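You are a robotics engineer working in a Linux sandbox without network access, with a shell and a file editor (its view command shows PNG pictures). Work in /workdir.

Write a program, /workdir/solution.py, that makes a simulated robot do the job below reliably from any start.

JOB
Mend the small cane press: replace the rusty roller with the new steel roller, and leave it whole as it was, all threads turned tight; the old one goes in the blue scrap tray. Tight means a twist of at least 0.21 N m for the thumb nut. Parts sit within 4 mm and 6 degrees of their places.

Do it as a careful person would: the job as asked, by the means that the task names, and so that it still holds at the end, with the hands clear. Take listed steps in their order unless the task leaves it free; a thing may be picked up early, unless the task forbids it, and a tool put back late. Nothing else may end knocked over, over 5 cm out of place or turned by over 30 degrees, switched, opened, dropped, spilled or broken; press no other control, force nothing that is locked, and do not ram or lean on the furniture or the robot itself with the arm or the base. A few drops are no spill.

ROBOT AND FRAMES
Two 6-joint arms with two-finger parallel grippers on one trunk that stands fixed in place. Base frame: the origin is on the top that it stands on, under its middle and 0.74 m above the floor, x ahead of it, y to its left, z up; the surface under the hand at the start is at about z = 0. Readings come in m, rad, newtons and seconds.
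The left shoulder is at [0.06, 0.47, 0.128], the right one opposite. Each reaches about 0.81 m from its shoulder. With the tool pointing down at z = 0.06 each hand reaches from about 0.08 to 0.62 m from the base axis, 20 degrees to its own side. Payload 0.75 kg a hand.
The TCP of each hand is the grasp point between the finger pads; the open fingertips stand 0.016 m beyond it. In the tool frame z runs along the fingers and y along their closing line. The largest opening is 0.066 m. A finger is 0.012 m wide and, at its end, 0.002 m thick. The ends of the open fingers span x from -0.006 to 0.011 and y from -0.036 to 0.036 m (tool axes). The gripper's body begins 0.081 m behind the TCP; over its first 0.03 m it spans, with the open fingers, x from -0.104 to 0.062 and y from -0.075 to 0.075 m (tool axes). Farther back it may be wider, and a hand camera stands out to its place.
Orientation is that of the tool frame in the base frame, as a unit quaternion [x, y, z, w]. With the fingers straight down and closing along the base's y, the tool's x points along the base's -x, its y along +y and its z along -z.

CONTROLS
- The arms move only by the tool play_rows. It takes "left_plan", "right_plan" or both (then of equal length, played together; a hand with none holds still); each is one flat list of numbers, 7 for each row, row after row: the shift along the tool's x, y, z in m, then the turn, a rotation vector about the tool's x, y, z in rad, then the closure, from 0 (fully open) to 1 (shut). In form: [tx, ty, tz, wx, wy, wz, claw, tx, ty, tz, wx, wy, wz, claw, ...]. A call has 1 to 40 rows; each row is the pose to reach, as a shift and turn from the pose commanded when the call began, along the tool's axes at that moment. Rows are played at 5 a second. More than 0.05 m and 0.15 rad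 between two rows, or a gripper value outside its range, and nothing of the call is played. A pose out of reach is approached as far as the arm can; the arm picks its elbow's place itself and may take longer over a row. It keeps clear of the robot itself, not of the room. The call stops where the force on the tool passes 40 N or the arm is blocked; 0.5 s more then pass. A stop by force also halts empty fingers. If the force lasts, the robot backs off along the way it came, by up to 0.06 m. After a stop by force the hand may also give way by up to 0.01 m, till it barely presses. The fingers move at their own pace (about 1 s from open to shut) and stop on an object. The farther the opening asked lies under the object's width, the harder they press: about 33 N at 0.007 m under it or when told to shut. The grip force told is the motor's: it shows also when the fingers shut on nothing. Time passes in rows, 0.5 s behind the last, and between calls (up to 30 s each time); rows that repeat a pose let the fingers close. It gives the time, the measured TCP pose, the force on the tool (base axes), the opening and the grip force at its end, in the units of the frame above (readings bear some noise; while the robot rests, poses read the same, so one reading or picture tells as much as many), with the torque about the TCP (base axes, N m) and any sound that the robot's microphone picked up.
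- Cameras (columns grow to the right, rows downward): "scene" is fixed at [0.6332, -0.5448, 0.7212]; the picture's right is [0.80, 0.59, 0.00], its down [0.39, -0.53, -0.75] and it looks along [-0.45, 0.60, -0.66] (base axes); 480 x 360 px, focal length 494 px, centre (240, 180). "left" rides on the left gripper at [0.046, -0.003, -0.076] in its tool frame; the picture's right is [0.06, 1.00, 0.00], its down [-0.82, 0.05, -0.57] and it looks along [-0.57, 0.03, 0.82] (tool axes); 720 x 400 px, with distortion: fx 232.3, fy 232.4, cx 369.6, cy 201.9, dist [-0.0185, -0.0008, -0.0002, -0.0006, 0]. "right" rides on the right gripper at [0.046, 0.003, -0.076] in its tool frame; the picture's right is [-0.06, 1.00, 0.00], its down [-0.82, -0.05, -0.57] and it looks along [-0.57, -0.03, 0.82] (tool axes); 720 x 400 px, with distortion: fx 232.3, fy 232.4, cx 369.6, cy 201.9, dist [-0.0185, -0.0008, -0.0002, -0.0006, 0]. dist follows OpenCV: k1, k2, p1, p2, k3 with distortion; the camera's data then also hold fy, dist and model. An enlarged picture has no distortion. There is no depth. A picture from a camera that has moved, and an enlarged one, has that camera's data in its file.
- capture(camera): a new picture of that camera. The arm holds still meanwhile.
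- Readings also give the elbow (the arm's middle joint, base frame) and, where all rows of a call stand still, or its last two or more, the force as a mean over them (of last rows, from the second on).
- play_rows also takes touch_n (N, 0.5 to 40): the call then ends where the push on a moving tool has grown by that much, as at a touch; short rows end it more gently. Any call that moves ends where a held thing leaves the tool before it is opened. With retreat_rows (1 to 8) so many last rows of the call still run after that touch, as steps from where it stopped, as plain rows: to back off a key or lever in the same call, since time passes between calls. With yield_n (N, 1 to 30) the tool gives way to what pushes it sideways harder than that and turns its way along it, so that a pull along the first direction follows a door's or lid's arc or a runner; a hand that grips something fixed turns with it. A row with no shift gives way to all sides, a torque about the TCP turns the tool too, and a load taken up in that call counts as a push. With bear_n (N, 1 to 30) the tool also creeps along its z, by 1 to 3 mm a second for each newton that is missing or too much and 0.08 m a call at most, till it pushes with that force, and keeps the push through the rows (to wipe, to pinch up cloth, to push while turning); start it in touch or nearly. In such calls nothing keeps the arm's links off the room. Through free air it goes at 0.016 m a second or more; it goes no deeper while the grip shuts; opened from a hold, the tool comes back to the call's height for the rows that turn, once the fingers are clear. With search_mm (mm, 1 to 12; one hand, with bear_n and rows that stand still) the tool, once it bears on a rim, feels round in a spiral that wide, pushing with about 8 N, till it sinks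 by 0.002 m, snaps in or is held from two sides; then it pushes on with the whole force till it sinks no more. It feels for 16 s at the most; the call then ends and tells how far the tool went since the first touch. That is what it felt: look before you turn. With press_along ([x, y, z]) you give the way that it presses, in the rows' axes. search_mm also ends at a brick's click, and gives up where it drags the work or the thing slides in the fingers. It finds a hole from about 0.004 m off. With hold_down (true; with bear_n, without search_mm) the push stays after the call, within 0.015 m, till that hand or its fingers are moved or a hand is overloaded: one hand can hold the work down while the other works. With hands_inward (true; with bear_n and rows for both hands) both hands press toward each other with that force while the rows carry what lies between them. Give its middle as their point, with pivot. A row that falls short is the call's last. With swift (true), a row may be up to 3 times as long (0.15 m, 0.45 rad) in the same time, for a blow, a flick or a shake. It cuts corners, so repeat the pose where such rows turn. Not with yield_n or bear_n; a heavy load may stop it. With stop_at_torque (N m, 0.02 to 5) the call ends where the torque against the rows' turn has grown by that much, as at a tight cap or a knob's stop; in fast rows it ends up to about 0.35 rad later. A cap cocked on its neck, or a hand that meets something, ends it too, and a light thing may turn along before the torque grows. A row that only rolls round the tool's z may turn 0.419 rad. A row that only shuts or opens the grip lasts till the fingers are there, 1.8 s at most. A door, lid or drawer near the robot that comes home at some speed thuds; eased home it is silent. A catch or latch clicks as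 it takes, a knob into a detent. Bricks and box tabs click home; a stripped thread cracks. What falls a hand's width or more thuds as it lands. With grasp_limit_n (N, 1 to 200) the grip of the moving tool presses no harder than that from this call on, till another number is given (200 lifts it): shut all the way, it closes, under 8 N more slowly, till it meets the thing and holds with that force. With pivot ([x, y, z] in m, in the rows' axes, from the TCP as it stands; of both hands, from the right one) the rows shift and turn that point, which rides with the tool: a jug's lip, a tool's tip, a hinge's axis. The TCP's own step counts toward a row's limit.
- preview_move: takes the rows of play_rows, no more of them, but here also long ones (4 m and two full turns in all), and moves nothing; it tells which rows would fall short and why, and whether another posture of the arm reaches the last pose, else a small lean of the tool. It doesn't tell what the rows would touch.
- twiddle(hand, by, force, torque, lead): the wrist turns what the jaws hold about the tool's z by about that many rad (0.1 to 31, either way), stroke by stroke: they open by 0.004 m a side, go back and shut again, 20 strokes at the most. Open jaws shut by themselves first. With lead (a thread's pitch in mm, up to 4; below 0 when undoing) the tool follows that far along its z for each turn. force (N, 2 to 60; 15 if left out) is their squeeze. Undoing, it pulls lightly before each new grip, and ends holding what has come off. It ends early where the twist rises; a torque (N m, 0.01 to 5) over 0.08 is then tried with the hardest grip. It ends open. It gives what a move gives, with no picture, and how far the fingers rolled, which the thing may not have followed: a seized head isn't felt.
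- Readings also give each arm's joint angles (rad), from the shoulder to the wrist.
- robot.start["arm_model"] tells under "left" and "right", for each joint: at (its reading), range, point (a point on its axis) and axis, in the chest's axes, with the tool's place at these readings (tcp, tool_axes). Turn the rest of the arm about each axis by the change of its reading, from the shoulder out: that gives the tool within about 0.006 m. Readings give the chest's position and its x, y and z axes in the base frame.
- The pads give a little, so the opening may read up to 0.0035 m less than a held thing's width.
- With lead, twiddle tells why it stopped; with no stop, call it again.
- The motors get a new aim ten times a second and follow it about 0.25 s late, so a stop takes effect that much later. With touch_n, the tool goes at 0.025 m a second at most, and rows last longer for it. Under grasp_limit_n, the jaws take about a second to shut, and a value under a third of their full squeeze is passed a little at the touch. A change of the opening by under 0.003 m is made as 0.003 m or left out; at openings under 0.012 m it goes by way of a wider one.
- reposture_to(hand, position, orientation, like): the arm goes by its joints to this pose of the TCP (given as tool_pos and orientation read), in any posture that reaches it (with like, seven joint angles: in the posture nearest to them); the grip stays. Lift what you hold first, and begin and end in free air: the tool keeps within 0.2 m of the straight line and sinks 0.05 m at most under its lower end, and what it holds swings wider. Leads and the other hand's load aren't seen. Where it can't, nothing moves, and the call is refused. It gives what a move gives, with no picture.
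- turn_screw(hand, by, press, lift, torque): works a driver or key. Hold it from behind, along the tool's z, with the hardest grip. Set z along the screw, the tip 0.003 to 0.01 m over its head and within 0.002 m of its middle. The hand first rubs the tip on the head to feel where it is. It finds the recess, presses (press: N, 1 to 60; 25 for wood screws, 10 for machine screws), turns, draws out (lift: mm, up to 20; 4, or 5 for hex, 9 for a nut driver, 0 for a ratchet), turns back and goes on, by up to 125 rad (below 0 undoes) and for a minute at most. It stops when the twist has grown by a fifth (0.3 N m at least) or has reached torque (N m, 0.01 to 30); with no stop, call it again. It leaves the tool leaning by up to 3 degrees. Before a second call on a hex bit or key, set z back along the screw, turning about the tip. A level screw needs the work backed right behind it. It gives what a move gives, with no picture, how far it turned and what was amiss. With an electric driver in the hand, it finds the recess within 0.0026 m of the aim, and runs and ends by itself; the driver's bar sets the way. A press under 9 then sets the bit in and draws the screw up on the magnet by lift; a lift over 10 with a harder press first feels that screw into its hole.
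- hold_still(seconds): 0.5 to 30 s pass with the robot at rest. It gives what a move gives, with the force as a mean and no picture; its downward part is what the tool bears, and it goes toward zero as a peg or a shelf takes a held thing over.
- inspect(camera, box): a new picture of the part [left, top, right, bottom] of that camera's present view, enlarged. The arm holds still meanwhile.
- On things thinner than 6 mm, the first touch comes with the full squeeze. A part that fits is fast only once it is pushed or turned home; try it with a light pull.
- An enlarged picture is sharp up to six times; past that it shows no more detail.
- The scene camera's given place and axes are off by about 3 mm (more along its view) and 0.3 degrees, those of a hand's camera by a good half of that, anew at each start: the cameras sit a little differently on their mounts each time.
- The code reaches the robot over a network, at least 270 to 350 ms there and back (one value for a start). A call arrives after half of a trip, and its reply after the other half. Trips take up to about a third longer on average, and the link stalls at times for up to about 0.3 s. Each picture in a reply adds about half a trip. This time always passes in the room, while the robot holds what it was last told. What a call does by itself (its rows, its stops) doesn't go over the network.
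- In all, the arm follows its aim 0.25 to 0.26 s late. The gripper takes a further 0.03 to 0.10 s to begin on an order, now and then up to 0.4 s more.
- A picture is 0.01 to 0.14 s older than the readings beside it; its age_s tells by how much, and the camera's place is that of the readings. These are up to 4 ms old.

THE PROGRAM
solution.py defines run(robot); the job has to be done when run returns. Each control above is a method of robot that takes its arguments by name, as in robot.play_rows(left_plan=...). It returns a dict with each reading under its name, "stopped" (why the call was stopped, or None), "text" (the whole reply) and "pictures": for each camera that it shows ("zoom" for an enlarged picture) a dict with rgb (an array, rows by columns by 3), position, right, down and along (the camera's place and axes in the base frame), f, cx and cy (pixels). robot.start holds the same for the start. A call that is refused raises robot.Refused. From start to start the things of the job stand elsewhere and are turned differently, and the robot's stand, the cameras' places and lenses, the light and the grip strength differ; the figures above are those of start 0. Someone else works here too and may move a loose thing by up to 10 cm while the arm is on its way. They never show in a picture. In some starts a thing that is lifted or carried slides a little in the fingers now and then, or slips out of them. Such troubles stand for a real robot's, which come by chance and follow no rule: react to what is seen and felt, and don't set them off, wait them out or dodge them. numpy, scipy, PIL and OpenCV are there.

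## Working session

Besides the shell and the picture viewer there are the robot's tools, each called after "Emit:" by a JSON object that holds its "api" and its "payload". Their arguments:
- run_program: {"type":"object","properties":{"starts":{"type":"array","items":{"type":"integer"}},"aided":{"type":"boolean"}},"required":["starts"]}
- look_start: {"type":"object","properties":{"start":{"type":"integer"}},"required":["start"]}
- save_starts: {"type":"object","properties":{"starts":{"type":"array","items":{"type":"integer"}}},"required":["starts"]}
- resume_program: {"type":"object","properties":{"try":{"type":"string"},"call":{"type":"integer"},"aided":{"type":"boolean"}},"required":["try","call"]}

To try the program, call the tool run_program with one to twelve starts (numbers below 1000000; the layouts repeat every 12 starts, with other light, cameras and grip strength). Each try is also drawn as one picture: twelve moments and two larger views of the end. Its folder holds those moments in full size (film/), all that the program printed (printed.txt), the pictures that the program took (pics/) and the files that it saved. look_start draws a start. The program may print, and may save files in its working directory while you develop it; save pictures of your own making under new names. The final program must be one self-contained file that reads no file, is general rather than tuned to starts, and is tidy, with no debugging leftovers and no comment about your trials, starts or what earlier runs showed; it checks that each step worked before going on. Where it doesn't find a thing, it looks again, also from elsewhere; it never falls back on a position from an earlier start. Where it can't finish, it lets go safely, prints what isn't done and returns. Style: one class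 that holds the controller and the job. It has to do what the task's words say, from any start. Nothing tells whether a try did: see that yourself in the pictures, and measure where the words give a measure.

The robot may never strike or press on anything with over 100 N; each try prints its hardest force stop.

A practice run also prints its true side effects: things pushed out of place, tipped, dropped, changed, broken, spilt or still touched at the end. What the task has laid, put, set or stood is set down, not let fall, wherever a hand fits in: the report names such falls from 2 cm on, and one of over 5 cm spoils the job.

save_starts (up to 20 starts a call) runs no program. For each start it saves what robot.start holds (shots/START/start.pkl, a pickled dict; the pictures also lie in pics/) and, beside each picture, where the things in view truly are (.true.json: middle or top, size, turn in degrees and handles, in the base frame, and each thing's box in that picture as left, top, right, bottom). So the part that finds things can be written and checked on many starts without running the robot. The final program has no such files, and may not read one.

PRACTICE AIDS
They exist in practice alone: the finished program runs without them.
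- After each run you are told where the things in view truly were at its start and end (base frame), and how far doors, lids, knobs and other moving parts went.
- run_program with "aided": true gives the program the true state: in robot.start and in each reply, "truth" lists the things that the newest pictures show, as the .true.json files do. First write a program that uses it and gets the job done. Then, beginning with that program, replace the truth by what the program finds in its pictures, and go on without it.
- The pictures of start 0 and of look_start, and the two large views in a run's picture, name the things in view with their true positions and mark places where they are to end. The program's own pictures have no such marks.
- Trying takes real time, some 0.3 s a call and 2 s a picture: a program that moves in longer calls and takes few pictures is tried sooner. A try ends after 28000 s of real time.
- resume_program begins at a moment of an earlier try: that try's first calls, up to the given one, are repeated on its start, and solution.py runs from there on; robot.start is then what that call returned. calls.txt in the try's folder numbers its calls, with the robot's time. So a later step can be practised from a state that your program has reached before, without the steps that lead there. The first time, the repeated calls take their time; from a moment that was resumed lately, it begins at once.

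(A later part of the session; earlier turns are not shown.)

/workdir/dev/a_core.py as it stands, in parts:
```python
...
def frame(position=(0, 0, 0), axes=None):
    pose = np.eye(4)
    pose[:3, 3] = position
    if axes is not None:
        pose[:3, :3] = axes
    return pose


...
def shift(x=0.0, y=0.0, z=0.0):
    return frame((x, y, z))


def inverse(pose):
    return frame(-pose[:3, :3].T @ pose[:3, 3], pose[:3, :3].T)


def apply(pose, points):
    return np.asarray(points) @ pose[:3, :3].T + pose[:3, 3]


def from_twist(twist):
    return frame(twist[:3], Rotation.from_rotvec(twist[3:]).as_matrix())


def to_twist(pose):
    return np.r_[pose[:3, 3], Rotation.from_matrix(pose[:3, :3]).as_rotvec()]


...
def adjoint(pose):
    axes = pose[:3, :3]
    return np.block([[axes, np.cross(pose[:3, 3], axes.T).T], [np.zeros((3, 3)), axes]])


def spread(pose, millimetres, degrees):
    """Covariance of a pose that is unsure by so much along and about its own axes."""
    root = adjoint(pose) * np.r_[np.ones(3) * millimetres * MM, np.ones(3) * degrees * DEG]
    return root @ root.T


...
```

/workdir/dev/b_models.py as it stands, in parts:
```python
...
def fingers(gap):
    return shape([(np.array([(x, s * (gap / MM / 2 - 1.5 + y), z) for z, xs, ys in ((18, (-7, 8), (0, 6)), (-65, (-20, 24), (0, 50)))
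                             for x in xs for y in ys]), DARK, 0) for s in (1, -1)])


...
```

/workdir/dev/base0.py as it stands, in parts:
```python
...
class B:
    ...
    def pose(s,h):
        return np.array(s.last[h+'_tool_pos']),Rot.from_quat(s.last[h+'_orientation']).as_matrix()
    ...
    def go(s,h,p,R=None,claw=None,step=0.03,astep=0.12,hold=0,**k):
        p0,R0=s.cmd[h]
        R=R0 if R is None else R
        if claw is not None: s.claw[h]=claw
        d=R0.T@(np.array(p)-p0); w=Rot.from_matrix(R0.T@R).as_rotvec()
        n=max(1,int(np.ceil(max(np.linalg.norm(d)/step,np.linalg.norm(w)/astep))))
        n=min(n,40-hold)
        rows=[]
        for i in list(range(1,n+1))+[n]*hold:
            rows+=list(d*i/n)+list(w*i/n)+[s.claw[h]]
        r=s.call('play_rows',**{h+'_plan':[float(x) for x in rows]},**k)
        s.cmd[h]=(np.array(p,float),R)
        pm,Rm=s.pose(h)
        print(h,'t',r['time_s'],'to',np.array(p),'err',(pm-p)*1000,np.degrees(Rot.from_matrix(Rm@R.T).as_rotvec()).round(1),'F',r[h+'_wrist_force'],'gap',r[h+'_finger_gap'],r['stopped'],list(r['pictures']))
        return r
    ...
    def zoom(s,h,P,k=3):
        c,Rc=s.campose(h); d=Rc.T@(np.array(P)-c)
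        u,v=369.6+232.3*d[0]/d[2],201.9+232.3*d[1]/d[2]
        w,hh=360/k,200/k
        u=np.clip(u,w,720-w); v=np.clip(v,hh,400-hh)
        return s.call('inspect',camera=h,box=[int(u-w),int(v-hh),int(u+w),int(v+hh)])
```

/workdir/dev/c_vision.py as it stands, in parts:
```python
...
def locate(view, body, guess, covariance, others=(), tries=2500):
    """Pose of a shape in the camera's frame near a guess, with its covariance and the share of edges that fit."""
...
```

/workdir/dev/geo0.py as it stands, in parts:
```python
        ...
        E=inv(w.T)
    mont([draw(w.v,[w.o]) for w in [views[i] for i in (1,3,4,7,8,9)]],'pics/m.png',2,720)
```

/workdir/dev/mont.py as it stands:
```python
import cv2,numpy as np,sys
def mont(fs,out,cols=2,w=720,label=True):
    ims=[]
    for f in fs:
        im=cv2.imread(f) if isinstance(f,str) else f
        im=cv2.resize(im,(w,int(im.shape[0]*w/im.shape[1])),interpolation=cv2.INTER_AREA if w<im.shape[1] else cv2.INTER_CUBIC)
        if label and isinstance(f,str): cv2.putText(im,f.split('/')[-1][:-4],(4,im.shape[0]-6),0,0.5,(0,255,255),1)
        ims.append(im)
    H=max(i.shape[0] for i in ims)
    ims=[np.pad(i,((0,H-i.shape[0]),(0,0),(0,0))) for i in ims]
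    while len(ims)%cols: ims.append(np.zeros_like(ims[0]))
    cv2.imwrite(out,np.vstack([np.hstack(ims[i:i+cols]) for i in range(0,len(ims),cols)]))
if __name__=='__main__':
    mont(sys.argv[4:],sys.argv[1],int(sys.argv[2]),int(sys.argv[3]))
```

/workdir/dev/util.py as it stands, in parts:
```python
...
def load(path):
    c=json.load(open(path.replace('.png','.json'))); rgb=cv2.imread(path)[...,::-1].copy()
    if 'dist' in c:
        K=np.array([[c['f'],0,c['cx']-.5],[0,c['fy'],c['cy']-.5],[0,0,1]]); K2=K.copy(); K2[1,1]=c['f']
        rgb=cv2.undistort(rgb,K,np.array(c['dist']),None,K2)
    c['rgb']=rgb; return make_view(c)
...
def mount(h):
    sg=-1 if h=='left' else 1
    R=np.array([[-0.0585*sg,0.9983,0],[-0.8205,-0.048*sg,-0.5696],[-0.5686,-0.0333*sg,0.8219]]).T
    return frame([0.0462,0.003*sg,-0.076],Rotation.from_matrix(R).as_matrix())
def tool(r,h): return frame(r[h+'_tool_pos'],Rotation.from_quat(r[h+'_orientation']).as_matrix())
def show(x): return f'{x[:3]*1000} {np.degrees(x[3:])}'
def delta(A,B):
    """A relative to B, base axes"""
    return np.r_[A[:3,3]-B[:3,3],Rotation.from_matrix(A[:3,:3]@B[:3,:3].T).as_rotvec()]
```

```bash
cd /workdir; cat > dev/t2.py <<'EOF'
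from util import *
def pics(run):
    L=pickle.load(open(run+'/log.pkl','rb')); fs=sorted(glob.glob(run+'/pics/*zoom.png')); out=[]; i=0; last=None
    for n,k,r,p in L:
        if 'left_tool_pos' in r: last=r
        if n=='inspect': out.append((fs[i],k['camera'],last,k,r)); i+=1
    return out
if __name__=='__main__':
  for run,c in (('runs/006_start9',(.22,-.05)),('runs/006_start7',(.17,0))):
    P=shift(*c); D=[]
    for f,h,last,k,r in pics(run):
        if k['box'][2]-k['box'][0] in (720,240): continue
        v=load(f)
        res=locate(v,WHOLE,inverse(v.pose)@P,spread(np.eye(4),6,3),[(fingers(.066),inverse(mount(h)))])
        C=P@inverse(res.pose); q=np.array(last[h+'_joint angles'])
        if run[-1]=='9' or h=='left': print(f[-12:-9],h[0],'%.2f'%res.fit,show(delta(C@inverse(mount(h)),v.pose@inverse(mount(h)))),q[[0,1,3,4,5,6]])
        D.append((h,q,C,v.pose,res.information,last))
    pickle.dump(D,open(run+'/D.pkl','wb'))
  print(list(r)); print(r['text'])
EOF
python3 dev/t2.py
```

```text
006 r 0.78 [-2.76  1.42  2.66] [1.95 0.72 1.51] [ 1.13  0.09  1.57 -0.    1.5  -0.43]
010 r 0.85 [-2.79  1.34  2.62] [1.97 0.74 1.49] [ 1.14  0.07  1.59 -0.    1.49 -0.42]
013 r 0.80 [-2.43  1.49  2.77] [1.96 0.79 1.52] [ 1.14  0.09  1.57 -0.    1.5  -0.43]
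017 r 0.80 [-2.63  1.35  2.71] [1.92 0.74 1.56] [ 1.14  0.06  1.59 -0.    1.48 -0.43]
020 r 0.83 [-2.56  1.28  2.67] [1.96 0.74 1.54] [ 1.14  0.06  1.57 -0.    1.5  -0.43]
024 r 0.83 [-2.78  1.3   2.58] [1.95 0.73 1.51] [ 1.14  0.07  1.59 -0.    1.49 -0.43]
027 r 0.83 [-2.51  1.46  2.63] [1.94 0.72 1.51] [ 1.14  0.06  1.59 -0.    1.49 -0.43]
031 r 0.84 [-2.41  1.69  2.52] [1.97 0.78 1.52] [ 1.15  0.1   1.57 -0.01  1.5  -0.43]
034 r 0.79 [-2.61  1.66  2.68] [1.97 0.77 1.48] [ 1.13  0.1   1.57  0.    1.5  -0.44]
038 r 0.83 [-2.55  1.43  2.76] [1.93 0.75 1.54] [ 1.14  0.06  1.59 -0.01  1.49 -0.43]
041 r 0.83 [-2.47  1.52  2.7 ] [1.94 0.74 1.51] [ 1.14  0.06  1.58 -0.01  1.49 -0.44]
045 r 0.85 [-2.66  1.43  2.33] [1.94 0.73 1.51] [ 1.14  0.07  1.58 -0.01  1.49 -0.42]
162 r 0.86 [-2.    1.32  2.97] [1.93 0.67 2.01] [ 1.13  0.09  1.19 -0.01  1.86 -0.43]
164 r 0.76 [-0.93  1.76  2.33] [2.02 0.37 1.77] [ 1.02  0.2   1.28 -0.    1.64 -1.24]
167 r 0.75 [-3.69  1.44  2.92] [1.93 0.95 1.56] [ 1.23  0.03  1.55 -0.01  1.58  0.18]
169 r 0.83 [-1.18  0.48  3.62] [ 1.84 -0.52  0.92] [ 0.93 -0.26  2.09  0.23  1.06 -0.73]
171 r 0.81 [-1.96  1.22  1.45] [1.87 1.21 1.96] [ 1.23  0.49  0.83 -0.13  2.14 -0.39]
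174 r 0.80 [-0.31  2.3   2.77] [2.02 0.32 1.78] [ 1.    0.45  0.98 -0.01  1.73 -1.88]
176 r 0.86 [-3.94  2.24  3.2 ] [2.43 0.92 1.46] [1.19 0.29 1.19 0.12 1.8  0.85]
204 l 0.83 [ 0.07 -1.19 -0.63] [ 0.44 -1.06  0.43] [ 1.21  0.43  1.07 -0.02  1.65 -0.35]
208 l 0.81 [ 0.18 -1.21 -0.52] [ 0.43 -1.04  0.43] [ 1.23  0.41  1.11 -0.01  1.63 -0.34]
211 l 0.82 [ 0.32 -1.14 -0.58] [ 0.41 -1.01  0.39] [ 1.22  0.4   1.12 -0.01  1.63 -0.35]
214 l 0.83 [-0.1  -1.13 -0.43] [ 0.42 -1.02  0.44] [ 1.23  0.43  1.09 -0.01  1.63 -0.33]
217 l 0.84 [ 0.06 -1.26 -0.36] [ 0.41 -1.05  0.45] [ 1.23  0.42  1.09 -0.01  1.65 -0.35]
221 l 0.85 [ 0.16 -1.21 -0.72] [ 0.4  -1.03  0.43] [ 1.23  0.41  1.12 -0.01  1.63 -0.35]
224 l 0.85 [ 0.18 -1.35 -0.64] [ 0.41 -1.08  0.4 ] [ 1.23  0.45  1.08 -0.02  1.66 -0.35]
227 l 0.83 [-0.05 -0.99 -0.49] [ 0.42 -1.04  0.43] [ 1.23  0.41  1.11 -0.01  1.63 -0.34]
230 l 0.82 [ 0.27 -1.31 -0.59] [ 0.42 -1.05  0.45] [ 1.23  0.43  1.08 -0.01  1.65 -0.35]
233 l 0.84 [ 0.15 -1.29 -0.48] [ 0.37 -1.05  0.43] [ 1.23  0.41  1.11 -0.02  1.63 -0.34]
237 l 0.81 [ 0.16 -1.37 -0.57] [ 0.39 -1.03  0.43] [ 1.23  0.41  1.1  -0.01  1.64 -0.34]
240 l 0.83 [-0.05 -1.35 -0.7 ] [ 0.4  -1.06  0.45] [ 1.23  0.41  1.1  -0.01  1.64 -0.35]
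242 l 0.81 [-0.76 -1.92 -1.03] [ 0.25 -0.98  0.67] [ 1.23  0.58  0.42 -0.01  2.15 -0.35]
244 l 0.80 [ 0.19 -2.6  -0.74] [ 0.34 -1.11  0.51] [ 1.13  0.62  0.63 -0.01  1.89 -1.14]
247 l 0.83 [-0.99 -0.99 -0.93] [ 0.42 -1.02  0.38] [ 1.31  0.39  1.07 -0.01  1.72  0.26]
249 l 0.72 [ 0.53  0.2  -0.22] [ 0.39 -0.8   0.34] [ 1.11  0.02  1.81  0.15  1.04 -0.52]
251 l 0.77 [-0.37 -1.45 -1.38] [ 0.21 -1.06  0.46] [ 1.26  0.78  0.36 -0.08  2.18 -0.34]
253 l 0.84 [ 0.14 -3.07 -0.26] [ 0.31 -0.97  0.41] [ 1.05  0.64  0.76  0.07  1.62 -1.82]
256 l 0.79 [-1.51 -0.24 -1.53] [ 0.5  -0.82  0.44] [1.22 0.45 1.04 0.18 1.65 0.87]
204 l 0.81 [-2.25  3.81  0.81] [0.86 2.88 1.95] [ 1.3   0.18  1.43 -0.    1.53 -0.27]
208 l 0.85 [-2.3   3.71  0.85] [0.91 2.88 2.01] [ 1.31  0.18  1.45 -0.01  1.52 -0.26]
211 l 0.82 [-2.14  3.65  0.7 ] [0.87 2.88 1.93] [ 1.3   0.16  1.46 -0.01  1.52 -0.27]
214 l 0.82 [-2.11  3.98  0.8 ] [0.87 2.83 2.06] [ 1.31  0.2   1.44 -0.01  1.53 -0.26]
217 l 0.81 [-2.04  3.78  0.79] [0.87 2.86 1.98] [ 1.31  0.19  1.44 -0.01  1.53 -0.27]
221 l 0.81 [-2.11  3.69  1.03] [0.91 2.8  2.04] [ 1.3   0.19  1.46 -0.01  1.52 -0.27]
224 l 0.82 [-2.22  3.63  0.98] [0.88 2.82 2.03] [ 1.31  0.2   1.43 -0.01  1.54 -0.27]
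227 l 0.80 [-2.01  3.68  0.85] [0.91 2.85 1.96] [ 1.3   0.16  1.45 -0.01  1.52 -0.27]
230 l 0.81 [-2.08  3.73  0.69] [0.82 2.85 1.95] [ 1.3   0.19  1.44  0.    1.53 -0.28]
233 l 0.82 [-2.18  3.66  0.84] [0.85 2.85 1.99] [ 1.3   0.18  1.45 -0.01  1.52 -0.27]
237 l 0.83 [-2.25  3.7   0.79] [0.85 2.87 1.97] [ 1.3   0.18  1.45 -0.01  1.52 -0.26]
240 l 0.84 [-2.48  3.72  0.64] [0.83 2.83 2.  ] [ 1.3   0.17  1.45 -0.01  1.52 -0.27]
242 l 0.73 [-2.73  3.81  0.55] [0.81 2.56 1.09] [ 1.3   0.21  1.01 -0.01  1.92 -0.27]
244 l 0.81 [-2.63  4.76  0.95] [0.5  2.69 1.5 ] [ 1.18  0.28  1.16 -0.01  1.69 -1.09]
247 l 0.74 [-1.49  3.38  0.74] [1.02 2.76 1.83] [ 1.4   0.15  1.4  -0.01  1.62  0.34]
249 l 0.77 [-1.9   3.5   1.22] [0.43 3.3  2.24] [ 1.19 -0.2   2.04  0.14  1.   -0.44]
251 l 0.82 [-0.14  4.59  0.46] [0.76 2.46 1.1 ] [ 1.35  0.6   0.64 -0.08  2.19 -0.25]
253 l 0.68 [-1.48  6.07  1.03] [0.36 2.54 1.49] [ 1.13  0.48  0.96  0.01  1.68 -1.75]
256 l 0.84 [0.23 3.12 1.76] [0.65 2.62 1.4 ] [1.32 0.36 1.1  0.15 1.76 0.99]
['stopped', 'text', '2.98 times; it has an f, cx and cy of its own', 'truth']
2.98 times; it has an f, cx and cy of its own
```

```bash
cd /workdir; cat > dev/kin.py <<'EOF'
from util import *
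from scipy.optimize import least_squares
J=[0,1,3,4,5,6]
def arm(start,h):
    m=start['arm_model'][h]; ch=frame(start['chest position'],np.array(start['chest axes']).T)
    ax=np.array(m['axis'])[J]; ax/=np.linalg.norm(ax,axis=1)[:,None]
    return Record(at=np.array(m['at'])[J],pt=apply(ch,np.array(m['point'])[J]),ax=ax@ch[:3,:3].T,tool=ch@frame(m['tcp'],Rotation.from_matrix(np.array(m['tool_axes']).T).as_matrix()),rng=np.array(m['range'])[J])
def fk(a,q,full=False):
    T=np.eye(4); pts=[];axs=[]
    for p,x,d in zip(a.pt,a.ax,q-a.at):
        pts.append(apply(T,p)); axs.append(T[:3,:3]@x)
        R=Rotation.from_rotvec(x*d).as_matrix(); T=T@frame(p-R@p,R)
    T=T@a.tool
    return (T,np.array(pts),np.array(axs)) if full else T
def ik(a,T,q):
    q=q.copy()
    for _ in range(20):
        F,pts,axs=fk(a,q,True); Jm=np.vstack([np.cross(axs,F[:3,3]-pts).T,axs.T])
        q+=np.linalg.solve(Jm.T@Jm+1e-6*np.eye(6),Jm.T@delta(T,F))
    return q
EOF
cat > dev/t3.py <<'EOF'
from kin import *
for run in ('runs/006_start9','runs/006_start7'):
  S=pickle.load(open(run+'/start.pkl','rb')); D=pickle.load(open(run+'/D.pkl','rb'))
  for h in ('right','left'):
    a=arm(S,h); d=[x for x in D if x[0]==h]
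    print(run,h,'FK vs reading',np.abs([delta(fk(a,x[1][J]),tool(x[5],h))*[1e3,1e3,1e3,57,57,57] for x in d]).max(0))
    M=[to_twist(inverse(mount(h))@inverse(tool(x[5],h))@x[3]) for x in d]; print(' mount',show(np.mean(M,0)),show(np.std(M,0)))
    for mode in (0,1,2):
      def res(x,pr=False):
        out=[]
        for _,q,C,Cr,I,last in d:
            q=q[J]; F,pts,axs=fk(a,q,True)
            tau=[sum(m*axs[j]@np.cross(c-pts[j],[0,0,-9.8]) for k,c,m in ((1,(pts[1]+pts[2])/2,.8),(2,(pts[2]+pts[4])/2,.75),(5,(pts[5]+pts[4])/2,.4),(5,apply(F,[-.01,0,-.08]),.5)) if k>=j) for j in range(6)]
            dq=x[:6]+(x[12:18]*tau if mode else 0)+(x[18:24]*(q-a.at) if mode>1 else 0)
            E=fk(a,q+dq)@inverse(F)
            Cp=E@Cr@from_twist(x[6:12]); e=to_twist(inverse(C)@Cp)
            out.append(delta(Cp@inverse(mount(h)),C@inverse(mount(h))) if pr else np.linalg.cholesky(I).T@e*6)
        if pr: return np.array(out)
        return np.r_[np.concatenate(out),x[:6]/.03,x[6:9]/.002,x[9:12]/.003,x[12:18]/.02,x[18:]/.02]
      r=least_squares(res,np.zeros(24),x_scale=.01); e=res(r.x,True)
      print('  mode',mode,'cost %.0f'%r.cost,'dq',np.degrees(r.x[:6]),'mnt',show(r.x[6:12]),'flex',np.degrees(r.x[12:18]) if mode else '',r.x[18:]*100 if mode>1 else ''); print('     rms',show(np.sqrt((e[-7:]**2).mean(0))),'max',show(np.abs(e).max(0)))
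EOF
python3 dev/t3.py; sed -n 27,125p runs/006_start9/printed.txt | awk '{print}' | cut -c1-110 | sed -n '1,34p'
```

```text
runs/006_start9 right FK vs reading [0.57 0.48 0.62 0.1  0.14 0.12]
 mount [ 0.13 -0.38  0.05] [-0.39 -0.03  0.15] [0.26 0.52 0.38] [0.11 0.08 0.08]
  mode 0 cost 1172 dq [-0.18 -0.58  0.41  1.34 -1.29 -1.36] mnt [-0.08 -1.18 -1.8 ] [-0.06  0.32 -0.3 ] flex  
     rms [0.41 0.5  0.61] [0.1  0.11 0.03] max [0.76 0.89 0.78] [0.18 0.15 0.06]
  mode 1 cost 920 dq [-0.12 -0.97  0.17  1.27 -1.45 -1.22] mnt [-0.64 -0.71 -1.77] [ 0.02  0.46 -0.3 ] flex [ 0.    0.05  0.12 -0.11 -0.23 -1.98] 
     rms [0.28 0.52 0.4 ] [0.16 0.09 0.03] max [0.6  0.99 0.58] [0.3  0.17 0.05]
  mode 2 cost 725 dq [-0.15  0.04 -0.02  1.37 -1.37 -1.15] mnt [-0.42 -1.02 -1.32] [ 0.02  0.36 -0.3 ] flex [-0.   -0.14  0.13  1.28 -0.47 -0.84] [-0.11  1.66 -0.02  1.23 -0.4   0.23]
     rms [0.3  0.5  0.39] [0.13 0.09 0.09] max [0.55 0.78 0.7 ] [0.22 0.2  0.19]
runs/006_start9 left FK vs reading [0.85 0.58 0.77 0.11 0.11 0.16]
 mount [ 0.97  0.13 -0.6 ] [-0.35 -0.04 -0.08] [0.3  0.55 0.49] [0.13 0.1  0.09]
  mode 0 cost 1174 dq [ 0.44  0.37 -0.14 -0.66 -0.26  0.87] mnt [ 0.67  0.54 -1.92] [0.18 0.22 0.26] flex  
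     rms [0.42 0.33 0.48] [0.16 0.18 0.05] max [0.82 0.56 0.74] [0.27 0.32 0.09]
  mode 1 cost 1049 dq [ 0.47  0.33 -0.13 -0.7  -0.28  1.01] mnt [ 0.94  0.53 -1.77] [0.18 0.12 0.33] flex [-0.    0.    0.01  0.39 -0.26  4.28] 
     rms [0.41 0.3  0.48] [0.13 0.15 0.06] max [0.8  0.64 0.72] [0.21 0.26 0.1 ]
  mode 2 cost 880 dq [ 0.38  0.36  0.54 -0.72 -0.39  1.01] mnt [ 1.07  0.62 -1.55] [0.17 0.1  0.28] flex [ 0.    0.02 -0.16  1.79 -0.53  0.89] [ 0.18 -0.66 -0.32  1.77 -0.46 -0.01]
     rms [0.41 0.41 0.39] [0.11 0.15 0.08] max [0.85 0.95 0.74] [0.16 0.27 0.14]
runs/006_start7 right FK vs reading [0.65 0.46 0.49 0.13 0.16 0.13]
 mount [-0.48 -0.64 -0.06] [-0.32 -0.1   0.02] [0.25 0.36 0.29] [0.09 0.14 0.13]
  mode 0 cost 1848 dq [ 1.37 -0.1  -0.29 -1.9  -1.32 -2.7 ] mnt [-0.72 -0.61 -0.83] [0.12 0.31 0.24] flex  
     rms [0.89 0.49 0.52] [0.22 0.3  0.11] max [1.32 0.75 0.77] [0.36 0.5  0.27]
  mode 1 cost 1341 dq [ 1.27 -0.33 -0.42 -1.75 -1.24 -2.49] mnt [-0.56 -0.77 -0.31] [ 0.16  0.37 -0.09] flex [ 0.    0.03  0.01 -0.7   0.68  0.11] 
     rms [0.71 0.39 0.38] [0.14 0.27 0.1 ] max [1.25 0.51 0.62] [0.26 0.53 0.18]
  mode 2 cost 1083 dq [ 1.25 -1.85  1.9  -1.61 -1.03 -2.47] mnt [-0.41 -0.7   0.3 ] [ 0.05  0.31 -0.19] flex [ 0.    0.26 -0.69  4.5   0.53 -0.17] [-0.32 -1.51  0.73  5.37 -0.03  0.04]
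     rms [0.65 0.35 0.44] [0.13 0.23 0.11] max [1.28 0.62 0.86] [0.2  0.48 0.17]
runs/006_start7 left FK vs reading [0.72 0.45 0.93 0.21 0.12 0.15]
 mount [-0.19 -0.24 -0.85] [-0.45  0.06  0.01] [0.47 0.36 0.46] [0.1 0.1 0.1]
  mode 0 cost 1106 dq [-1.31  0.03 -0.06  2.57  1.44  0.25] mnt [-1.62  0.93  0.13] [ 0.13  0.18 -0.27] flex  
     rms [0.59 0.39 0.46] [0.12 0.19 0.06] max [0.96 0.86 0.78] [0.19 0.28 0.12]
  mode 1 cost 858 dq [-1.22 -0.14  0.63  2.48  1.22  0.36] mnt [-1.13  1.62 -0.44] [ 0.19  0.06 -0.3 ] flex [-0.    0.02 -0.12  0.35 -0.35  0.15] 
     rms [0.53 0.34 0.34] [0.15 0.18 0.05] max [1.03 0.65 0.57] [0.36 0.29 0.1 ]
  mode 2 cost 737 dq [-1.3   0.22  0.48  2.38  1.06  0.55] mnt [-0.96  1.36 -0.58] [ 0.25 -0.01 -0.3 ] flex [-0.   -0.04 -0.05 -4.17 -0.38 -0.03] [ 0.77 -0.07 -0.49 -4.4  -0.49  0.17]
     rms [0.51 0.45 0.37] [0.12 0.15 0.07] max [1.09 0.97 0.51] [0.28 0.19 0.14]
right t 41.1 to [ 0.2215 -0.125   0.2   ] err [-2.1 -1.8  1.9] [ 0.1 -0.4 -0.3] F [-5.2, -9.3, -6.0] gap 0.066
right t 42.2 to [ 0.223 -0.125  0.2  ] err [-1.9 -2.5  1.5] [-0.1 -0.4 -0.3] F [-5.8, -9.3, -4.1] gap 0.066 No
right t 43.2 to [ 0.2245 -0.125   0.2   ] err [-2.1 -2.2  1.8] [ 0.1 -0.4 -0.3] F [-5.0, -9.5, -5.6] gap 0.066
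right t 44.3 to [ 0.226 -0.125  0.2  ] err [-2.3 -2.4  1.6] [-0.1 -0.4 -0.3] F [-5.2, -9.9, -4.9] gap 0.066 No
right t 45.3 to [ 0.2275 -0.125   0.2   ] err [-1.9 -2.4  2.3] [ 0.1 -0.4 -0.3] F [-5.6, -9.7, -5.0] gap 0.066
right t 46.3 to [ 0.229 -0.125  0.2  ] err [-1.6 -2.9  1.5] [-0.2 -0.3 -0.2] F [-5.9, -8.5, -4.4] gap 0.066 No
right t 47.4 to [ 0.2305 -0.125   0.2   ] err [-1.6 -1.1  1.7] [-0.  -0.5 -0.2] F [-5.0, -9.5, -4.7] gap 0.066
right t 48.5 to [ 0.232 -0.125  0.2  ] err [-2.  -0.8  1.3] [-0.1 -0.4 -0.2] F [-5.0, -8.6, -4.0] gap 0.066 No
right t 49.5 to [ 0.2305 -0.125   0.2   ] err [-0.4 -0.7  1.4] [-0.  -0.5 -0.3] F [-3.9, -6.3, -1.8] gap 0.066
right t 50.5 to [ 0.229 -0.125  0.2  ] err [ 1.2 -0.6  1.4] [-0.  -0.5 -0.3] F [-0.9, -2.5, -0.3] gap 0.066 No
right t 51.6 to [ 0.2275 -0.125   0.2   ] err [ 2.  -0.3  1.3] [-0.1 -0.4 -0.2] F [0.4, 1.3, 3.1] gap 0.066 No
right t 52.6 to [ 0.226 -0.125  0.2  ] err [ 2.  -0.2  1.1] [-0.2 -0.3 -0.2] F [2.0, 2.4, 1.6] gap 0.066 None 
right t 53.7 to [ 0.2245 -0.125   0.2   ] err [1.6 0.7 0.9] [-0.2 -0.3 -0.2] F [2.7, 4.0, 4.5] gap 0.066 None 
right t 54.8 to [ 0.223 -0.125  0.2  ] err [1.3 1.3 0.6] [-0.2 -0.3 -0.2] F [3.0, 5.5, 3.9] gap 0.066 None []
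right t 55.9 to [ 0.2215 -0.125   0.2   ] err [ 1.5  1.3 -0.2] [-0.3 -0.2 -0.2] F [3.7, 5.1, 2.6] gap 0.066 No
right t 56.9 to [ 0.22  -0.125  0.2  ] err [ 1.   1.9 -0.6] [-0.4 -0.2 -0.2] F [3.7, 6.5, 3.7] gap 0.066 None 
right t 58.0 to [ 0.2185 -0.125   0.2   ] err [ 1.   1.7 -1.6] [-0.6 -0.1 -0.2] F [4.0, 7.2, 4.4] gap 0.066 No
right t 59.0 to [ 0.217 -0.125  0.2  ] err [ 1.3  1.6 -2. ] [-0.7 -0.1 -0.2] F [4.1, 8.2, 4.1] gap 0.066 None 
right t 60.1 to [ 0.2155 -0.125   0.2   ] err [ 0.9  1.6 -3.5] [-1.   0.  -0.2] F [4.2, 7.7, 4.7] gap 0.066 No
right t 61.1 to [ 0.214 -0.125  0.2  ] err [ 1.4  1.5 -3.9] [-1.   0.  -0.2] F [4.0, 8.5, 3.2] gap 0.066 None 
right t 62.1 to [ 0.2125 -0.125   0.2   ] err [ 1.7  1.1 -4.7] [-1.1  0.1 -0.2] F [5.3, 9.1, 3.4] gap 0.066 No
right t 63.2 to [ 0.211 -0.125  0.2  ] err [ 2.2  0.9 -5.2] [-1.2  0.1 -0.2] F [4.9, 9.9, 3.7] gap 0.066 None 
right t 64.3 to [ 0.2095 -0.125   0.2   ] err [ 1.7  2.  -5.3] [-1.2  0.1 -0.2] F [4.4, 10.3, 2.7] gap 0.066 N
right t 65.3 to [ 0.208 -0.125  0.2  ] err [ 1.6  1.4 -6.5] [-1.4  0.2 -0.2] F [5.3, 11.2, 2.8] gap 0.066 None
right t 66.5 to [ 0.2095 -0.125   0.2   ] err [ 0.   1.2 -6.5] [-1.4  0.2 -0.2] F [3.4, 8.7, 0.3] gap 0.066 No
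right t 67.5 to [ 0.211 -0.125  0.2  ] err [-1.6  1.2 -6.4] [-1.4  0.2 -0.2] F [1.1, 4.4, -0.3] gap 0.066 None
right t 68.5 to [ 0.2125 -0.125   0.2   ] err [-1.9  0.5 -6. ] [-1.3  0.2 -0.3] F [0.0, 1.0, -3.3] gap 0.066 N
right t 69.6 to [ 0.214 -0.125  0.2  ] err [-1.2 -0.1 -5.8] [-1.3  0.2 -0.3] F [-2.1, -3.8, -4.6] gap 0.066 No
right t 70.7 to [ 0.2155 -0.125   0.2   ] err [-1.5 -0.1 -5. ] [-1.2  0.1 -0.3] F [-3.0, -2.7, -3.9] gap 0.066
right t 71.8 to [ 0.217 -0.125  0.2  ] err [-1.6  0.  -3.8] [-0.9  0.1 -0.3] F [-3.4, -4.9, -4.5] gap 0.066 No
right t 72.9 to [ 0.2185 -0.125   0.2   ] err [-2.  -0.2 -3.5] [-0.9  0.1 -0.2] F [-3.0, -4.0, -2.6] gap 0.066
right t 73.9 to [ 0.22  -0.125  0.2  ] err [-1.4 -0.5 -2.3] [-0.7 -0.1 -0.2] F [-3.6, -5.7, -5.3] gap 0.066 No
right t 75.0 to [ 0.22   -0.1235  0.2   ] err [-0.9 -0.8 -1.5] [-0.5 -0.2 -0.3] F [-3.3, -6.9, -5.8] gap 0.066
right t 76.0 to [ 0.22  -0.122  0.2  ] err [-0.4 -1.4  0.2] [-0.3 -0.3 -0.3] F [-4.1, -9.0, -4.7] gap 0.066 No
```

```bash
cd /workdir; cat > dev/t4.py <<'EOF'
from kin import *
import matplotlib; matplotlib.use('Agg'); import matplotlib.pyplot as plt
fig,A=plt.subplots(4,6,figsize=(18,10))
for ri,run in enumerate(('runs/006_start9','runs/006_start7')):
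  S=pickle.load(open(run+'/start.pkl','rb')); L=pickle.load(open(run+'/log.pkl','rb'))
  for h,col in (('right','b'),('left','r')):
    a=arm(S,h); cmd=tool(S,h); q0=np.array(S[h+'_joint angles'])[J]; R=[]
    for n,k,r,p in L:
        if n!='play_rows' or h+'_plan' not in k: continue
        cmd=cmd@from_twist(np.array(k[h+'_plan'][-7:-1]))
        if 'out of reach' in r['text']: break
        q=np.array(r[h+'_joint angles'])[J]; qc=ik(a,cmd,q); F,pts,axs=fk(a,q,True)
        tau=np.vstack([np.cross(axs,F[:3,3]-pts).T,axs.T]).T@np.r_[r[h+'_wrist_force'],r[h+'_wrist_torque']]
        R.append(np.r_[qc-q,tau,q-q0]); q0=q
    R=np.array(R)
    for j in range(6):
        A[2*ri,j].plot(R[:,j]*1e3,R[:,6+j],col+'.'); A[2*ri+1,j].plot(np.arcsinh(R[:,12+j]*500),R[:,6+j],col+'.')
    print(run,h,'slope',np.array([np.polyfit(R[:,j],R[:,6+j],1)[0] for j in range(6)]))
plt.tight_layout(); plt.savefig('pics/m.png',dpi=80)
EOF
python3 dev/t4.py
```

```text
Traceback (most recent call last):
  File "/workdir/dev/t4.py", line 2, in <module>
    import matplotlib; matplotlib.use('Agg'); import matplotlib.pyplot as plt
    ^^^^^^^^^^^^^^^^^
ModuleNotFoundError: No module named 'matplotlib'
```

View /workdir/pics/m.png

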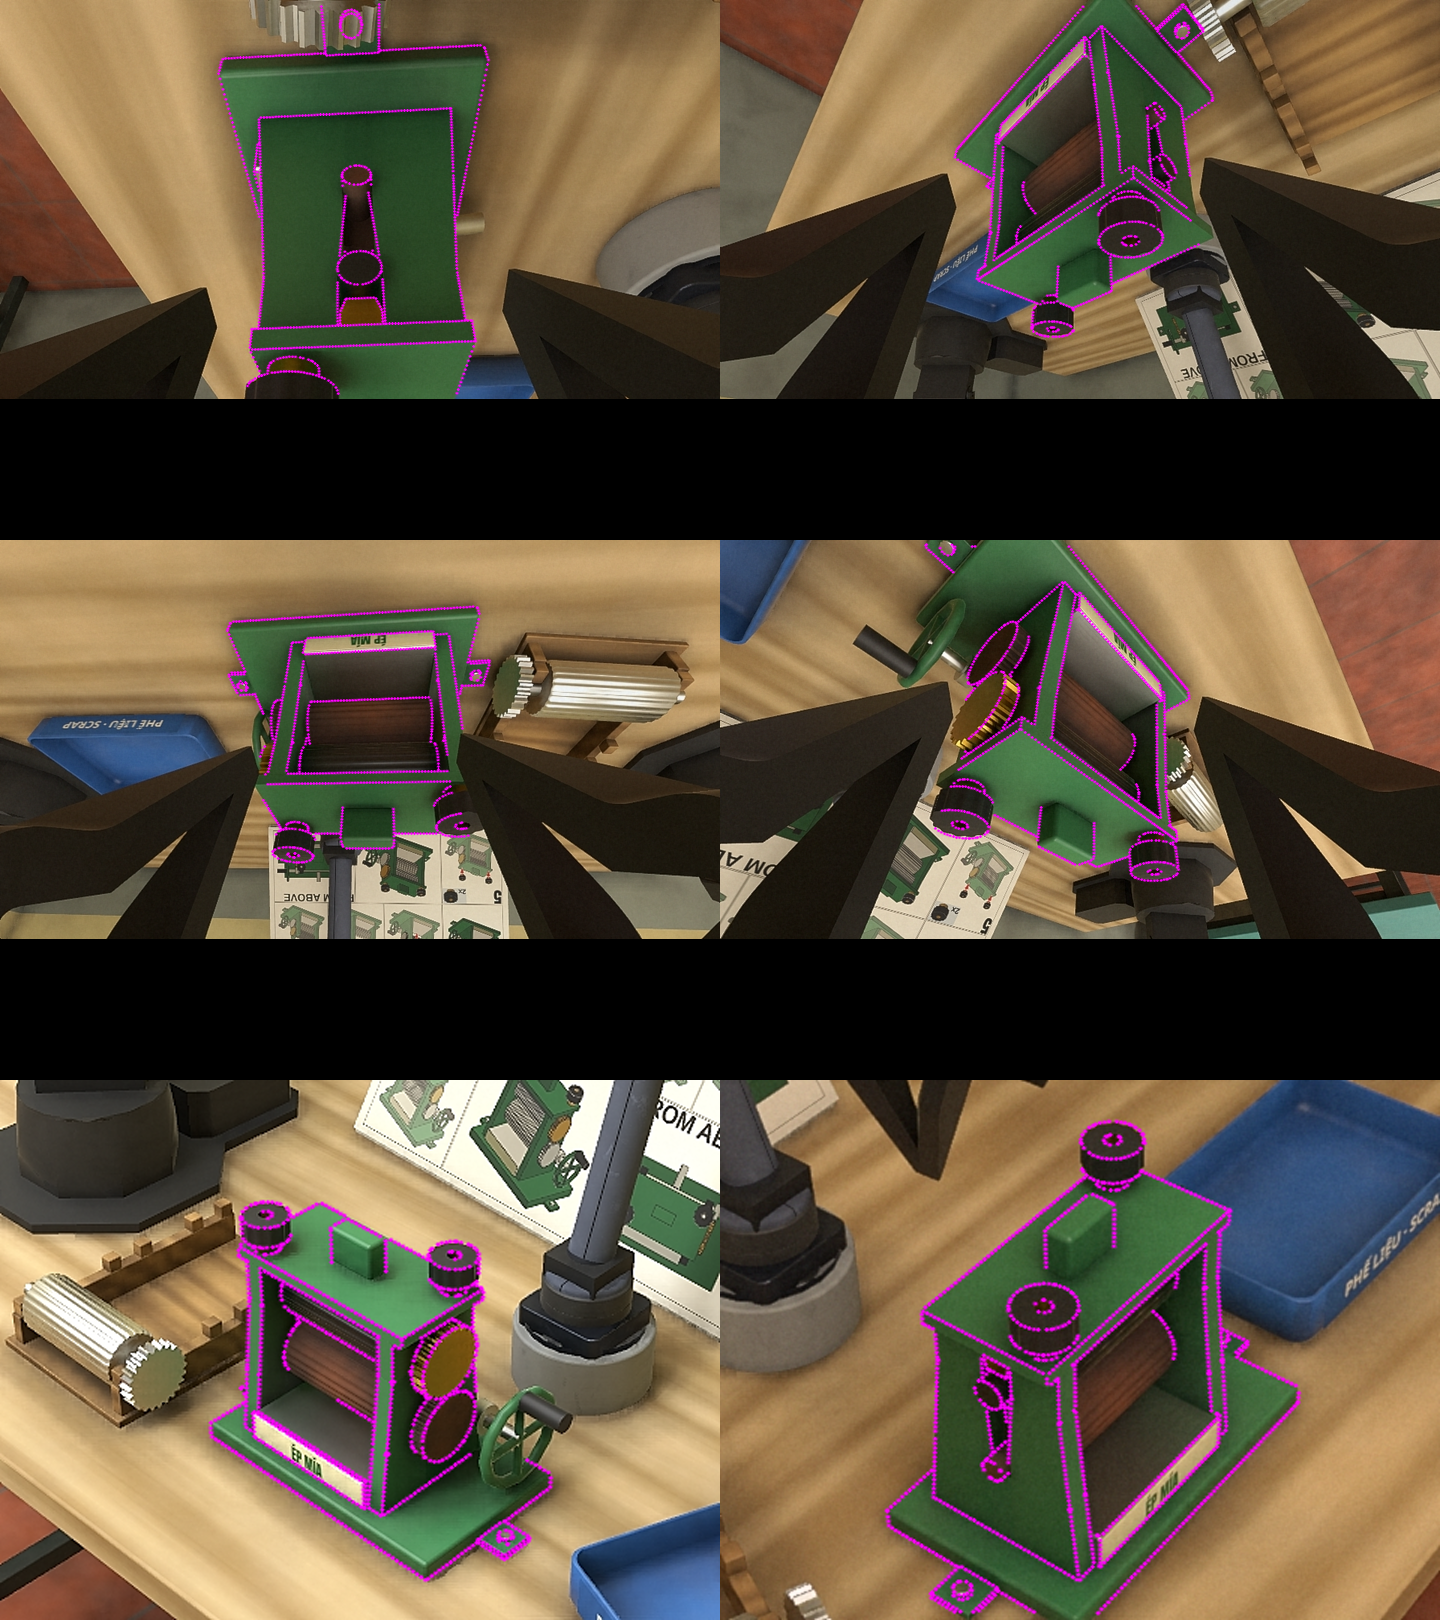

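```bash
cd /workdir; cat >> dev/util.py <<'EOF'
def scatter(sets,w=240,h=170,title=''):
    im=np.full((h,w,3),255,np.uint8); X=np.concatenate([s[0] for s in sets]); Y=np.concatenate([s[1] for s in sets])
    x0,x1,y0,y1=X.min(),X.max()+1e-9,Y.min(),Y.max()+1e-9
    f=lambda x,y:(int(8+(x-x0)/(x1-x0)*(w-16)),int(h-16-(y-y0)/(y1-y0)*(h-32)))
    cv2.line(im,f(0,y0),f(0,y1),(200,200,200)); cv2.line(im,f(x0,0),f(x1,0),(200,200,200))
    for s,c in zip(sets,((200,0,0),(0,0,220),(0,150,0),(0,0,0))):
        for x,y in zip(*s): cv2.circle(im,f(x,y),1,c,-1)
    cv2.putText(im,f'{title} y {y0:.2f}..{y1:.2f}',(3,11),0,.38,(0,0,0)); cv2.putText(im,f'x {x0:.1f}..{x1:.1f}',(3,h-3),0,.38,(0,0,0)); cv2.rectangle(im,(0,0),(w-1,h-1),(0,0,0))
    return im
EOF
python3 - <<'EOF'
s=open('/workdir/dev/t4.py').read()
s=s.replace("import matplotlib; matplotlib.use('Agg'); import matplotlib.pyplot as plt\nfig,A=plt.subplots(4,6,figsize=(18,10))","A=[[[] for j in range(6)] for i in range(4)]")
s=s.replace("A[2*ri,j].plot(R[:,j]*1e3,R[:,6+j],col+'.'); A[2*ri+1,j].plot(np.arcsinh(R[:,12+j]*500),R[:,6+j],col+'.')","A[2*ri][j].append((R[:,j]*1e3,R[:,6+j])); A[2*ri+1][j].append((np.arcsinh(R[:,12+j]*500),R[:,j]*1e3))")
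s=s.replace("plt.tight_layout(); plt.savefig('pics/m.png',dpi=80)","cv2.imwrite('pics/p.png',np.vstack([np.hstack([scatter(s) for s in row]) for row in A]))")
open('/workdir/dev/t4.py','w').write(s)
EOF
python3 dev/t4.py
```

```text
runs/006_start9 right slope [ -54.19   11.62 -283.96   -0.    159.7    -3.35]
runs/006_start9 left slope [ -67.28   65.38 -164.78  -13.96  155.58   -4.52]
runs/006_start7 right slope [ -29.37   18.3  -314.27    4.13  291.88   -3.42]
runs/006_start7 left slope [ -14.97   18.7  -308.98    0.09  281.13   -2.29]
```

View /workdir/pics/p.png

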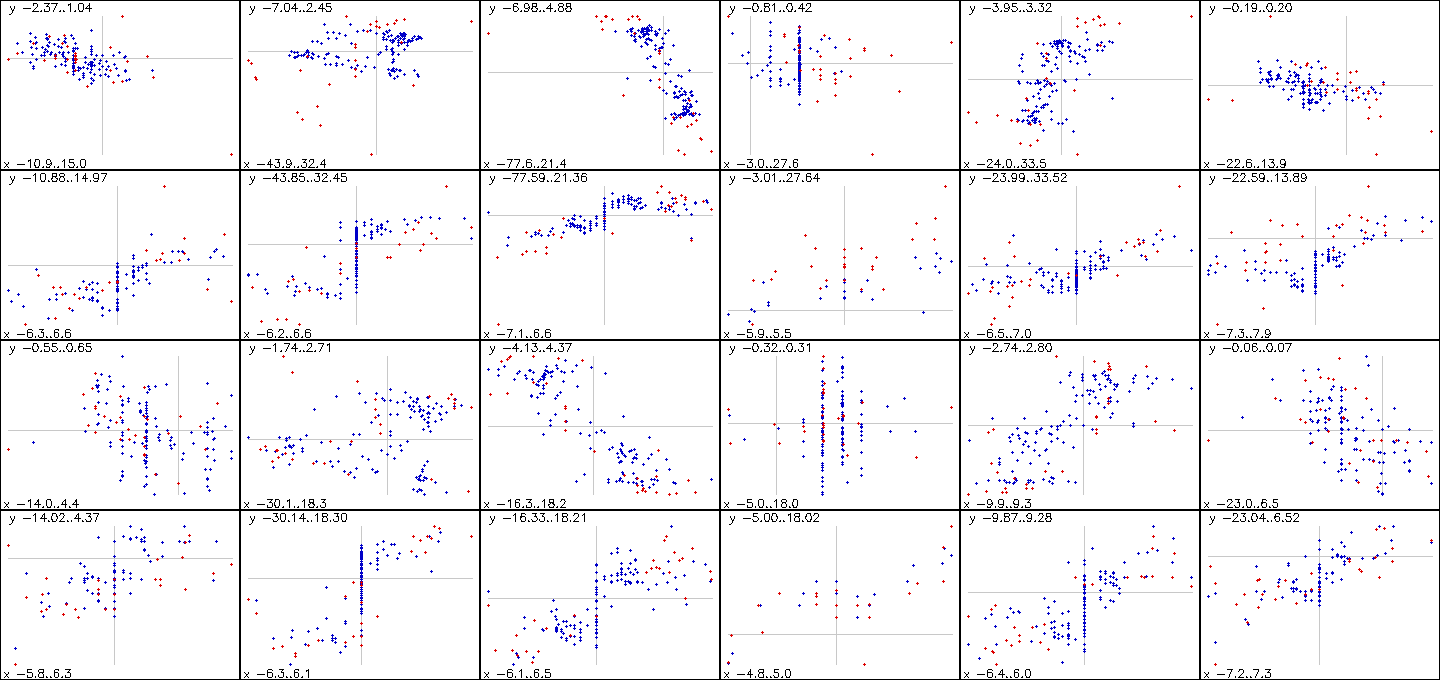

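```bash
cd /workdir
cat > dev/t5.py <<'EOF'
from kin import *
def basis(a,q,mode):
    F,pts,axs=fk(a,q,True); S=np.vstack([np.cross(pts,axs).T,axs.T]); cols=[S*.03]
    for k,amp in mode.get('h',()): cols+=[S*np.sin(k*q)*amp,S*np.cos(k*q)*amp]
    if 'flex' in mode:
        tau=np.array([sum(m*axs[j]@np.cross(c-pts[j],[0,0,-9.8]) for k,c,m in ((1,(pts[1]+pts[2])/2,.8),(2,(pts[2]+pts[4])/2,.75),(5,(pts[5]+pts[4])/2,.4),(5,apply(F,[-.01,0,-.08]),.5)) if k>=j) for j in range(6)])
        cols.append(S*tau*mode['flex'])
    if 'link' in mode:
        T=np.eye(4)
        for p,x,d in zip(a.pt,a.ax,q-a.at):
            cols.append(adjoint(T@frame(p))*np.repeat(mode['link'],3)); R=Rotation.from_rotvec(x*d).as_matrix(); T=T@frame(p-R@p,R)
    if 'tool' in mode: cols.append(adjoint(F)*np.repeat(mode['tool'],3))
    return np.hstack(cols)
for mode in ({},{'h':[(1,.01)]},{'h':[(2,.005)]},{'h':[(3,.003)]},{'h':[(4,.003)]},{'flex':.005},{'link':(.001,.003)},{'tool':(.002,.02)},{'h':[(1,.01)],'tool':(.002,.02)},{'h':[(1,.01)],'link':(.001,.003)},{'h':[(1,.01),(2,.004)],'link':(.001,.003),'flex':.004}):
  E=[];ll=0
  for run in ('runs/006_start9','runs/006_start7'):
    S=pickle.load(open(run+'/start.pkl','rb')); D=pickle.load(open(run+'/D.pkl','rb'))
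    for h in ('right','left'):
      a=arm(S,h); d=[x for x in D if x[0]==h][10:]; A=[];y=[];W=[]
      for _,q,C,Cr,I,last in d:
        A.append(np.hstack([adjoint(inverse(Cr))@basis(a,q[J],mode),np.diag([.0017]*3+[.003]*3)])); y.append(to_twist(inverse(Cr)@C)); W.append(np.linalg.inv(I*16+np.eye(6))+np.diag([.0001]*3+[.0005]*3)**2)
      from scipy.linalg import block_diag
      K=np.vstack(A)@np.vstack(A).T+block_diag(*W); Y=np.concatenate(y); Ki=np.linalg.inv(K); ll+=-.5*Y@Ki@Y-.5*np.linalg.slogdet(K)[1]
      for i in range(2,len(d)):
        s=slice(6*i,6*i+6); e=np.linalg.solve(Ki[s,s],(Ki@Y)[s]); E.append(adjoint(mount(h))@e)
  print(mode,'ll %.0f'%ll,'LOO rms',show(np.sqrt((np.array(E)**2).mean(0))))
EOF
python3 dev/t5.py; python3 dev/mont.py pics/m.png 2 640 $(ls runs/006_start9/pics/*zoom.png | sed -n '20,21p;24,25p;28,29p')
```

```text
{} ll 1080 LOO rms [0.36 0.6  0.68] [0.14 0.14 0.08]
{'h': [(1, 0.01)]} ll 1168 LOO rms [0.64 0.66 1.1 ] [0.15 0.23 0.11]
{'h': [(2, 0.005)]} ll 1173 LOO rms [0.58 0.64 1.24] [0.15 0.22 0.12]
{'h': [(3, 0.003)]} ll 1175 LOO rms [0.48 0.6  1.23] [0.14 0.19 0.16]
{'h': [(4, 0.003)]} ll 1173 LOO rms [0.51 0.58 1.22] [0.15 0.18 0.16]
{'flex': 0.005} ll 1149 LOO rms [0.46 0.57 0.58] [0.15 0.17 0.08]
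{'link': (0.001, 0.003)} ll 1347 LOO rms [0.4  0.33 0.29] [0.13 0.1  0.08]
{'tool': (0.002, 0.02)} ll 1064 LOO rms [0.36 0.6  0.68] [0.14 0.14 0.08]
{'h': [(1, 0.01)], 'tool': (0.002, 0.02)} ll 1151 LOO rms [0.63 0.67 1.1 ] [0.15 0.23 0.11]
{'h': [(1, 0.01)], 'link': (0.001, 0.003)} ll 1317 LOO rms [0.49 0.38 0.36] [0.12 0.13 0.11]
{'h': [(1, 0.01), (2, 0.004)], 'link': (0.001, 0.003), 'flex': 0.004} ll 1303 LOO rms [0.52 0.39 0.41] [0.12 0.13 0.11]
```

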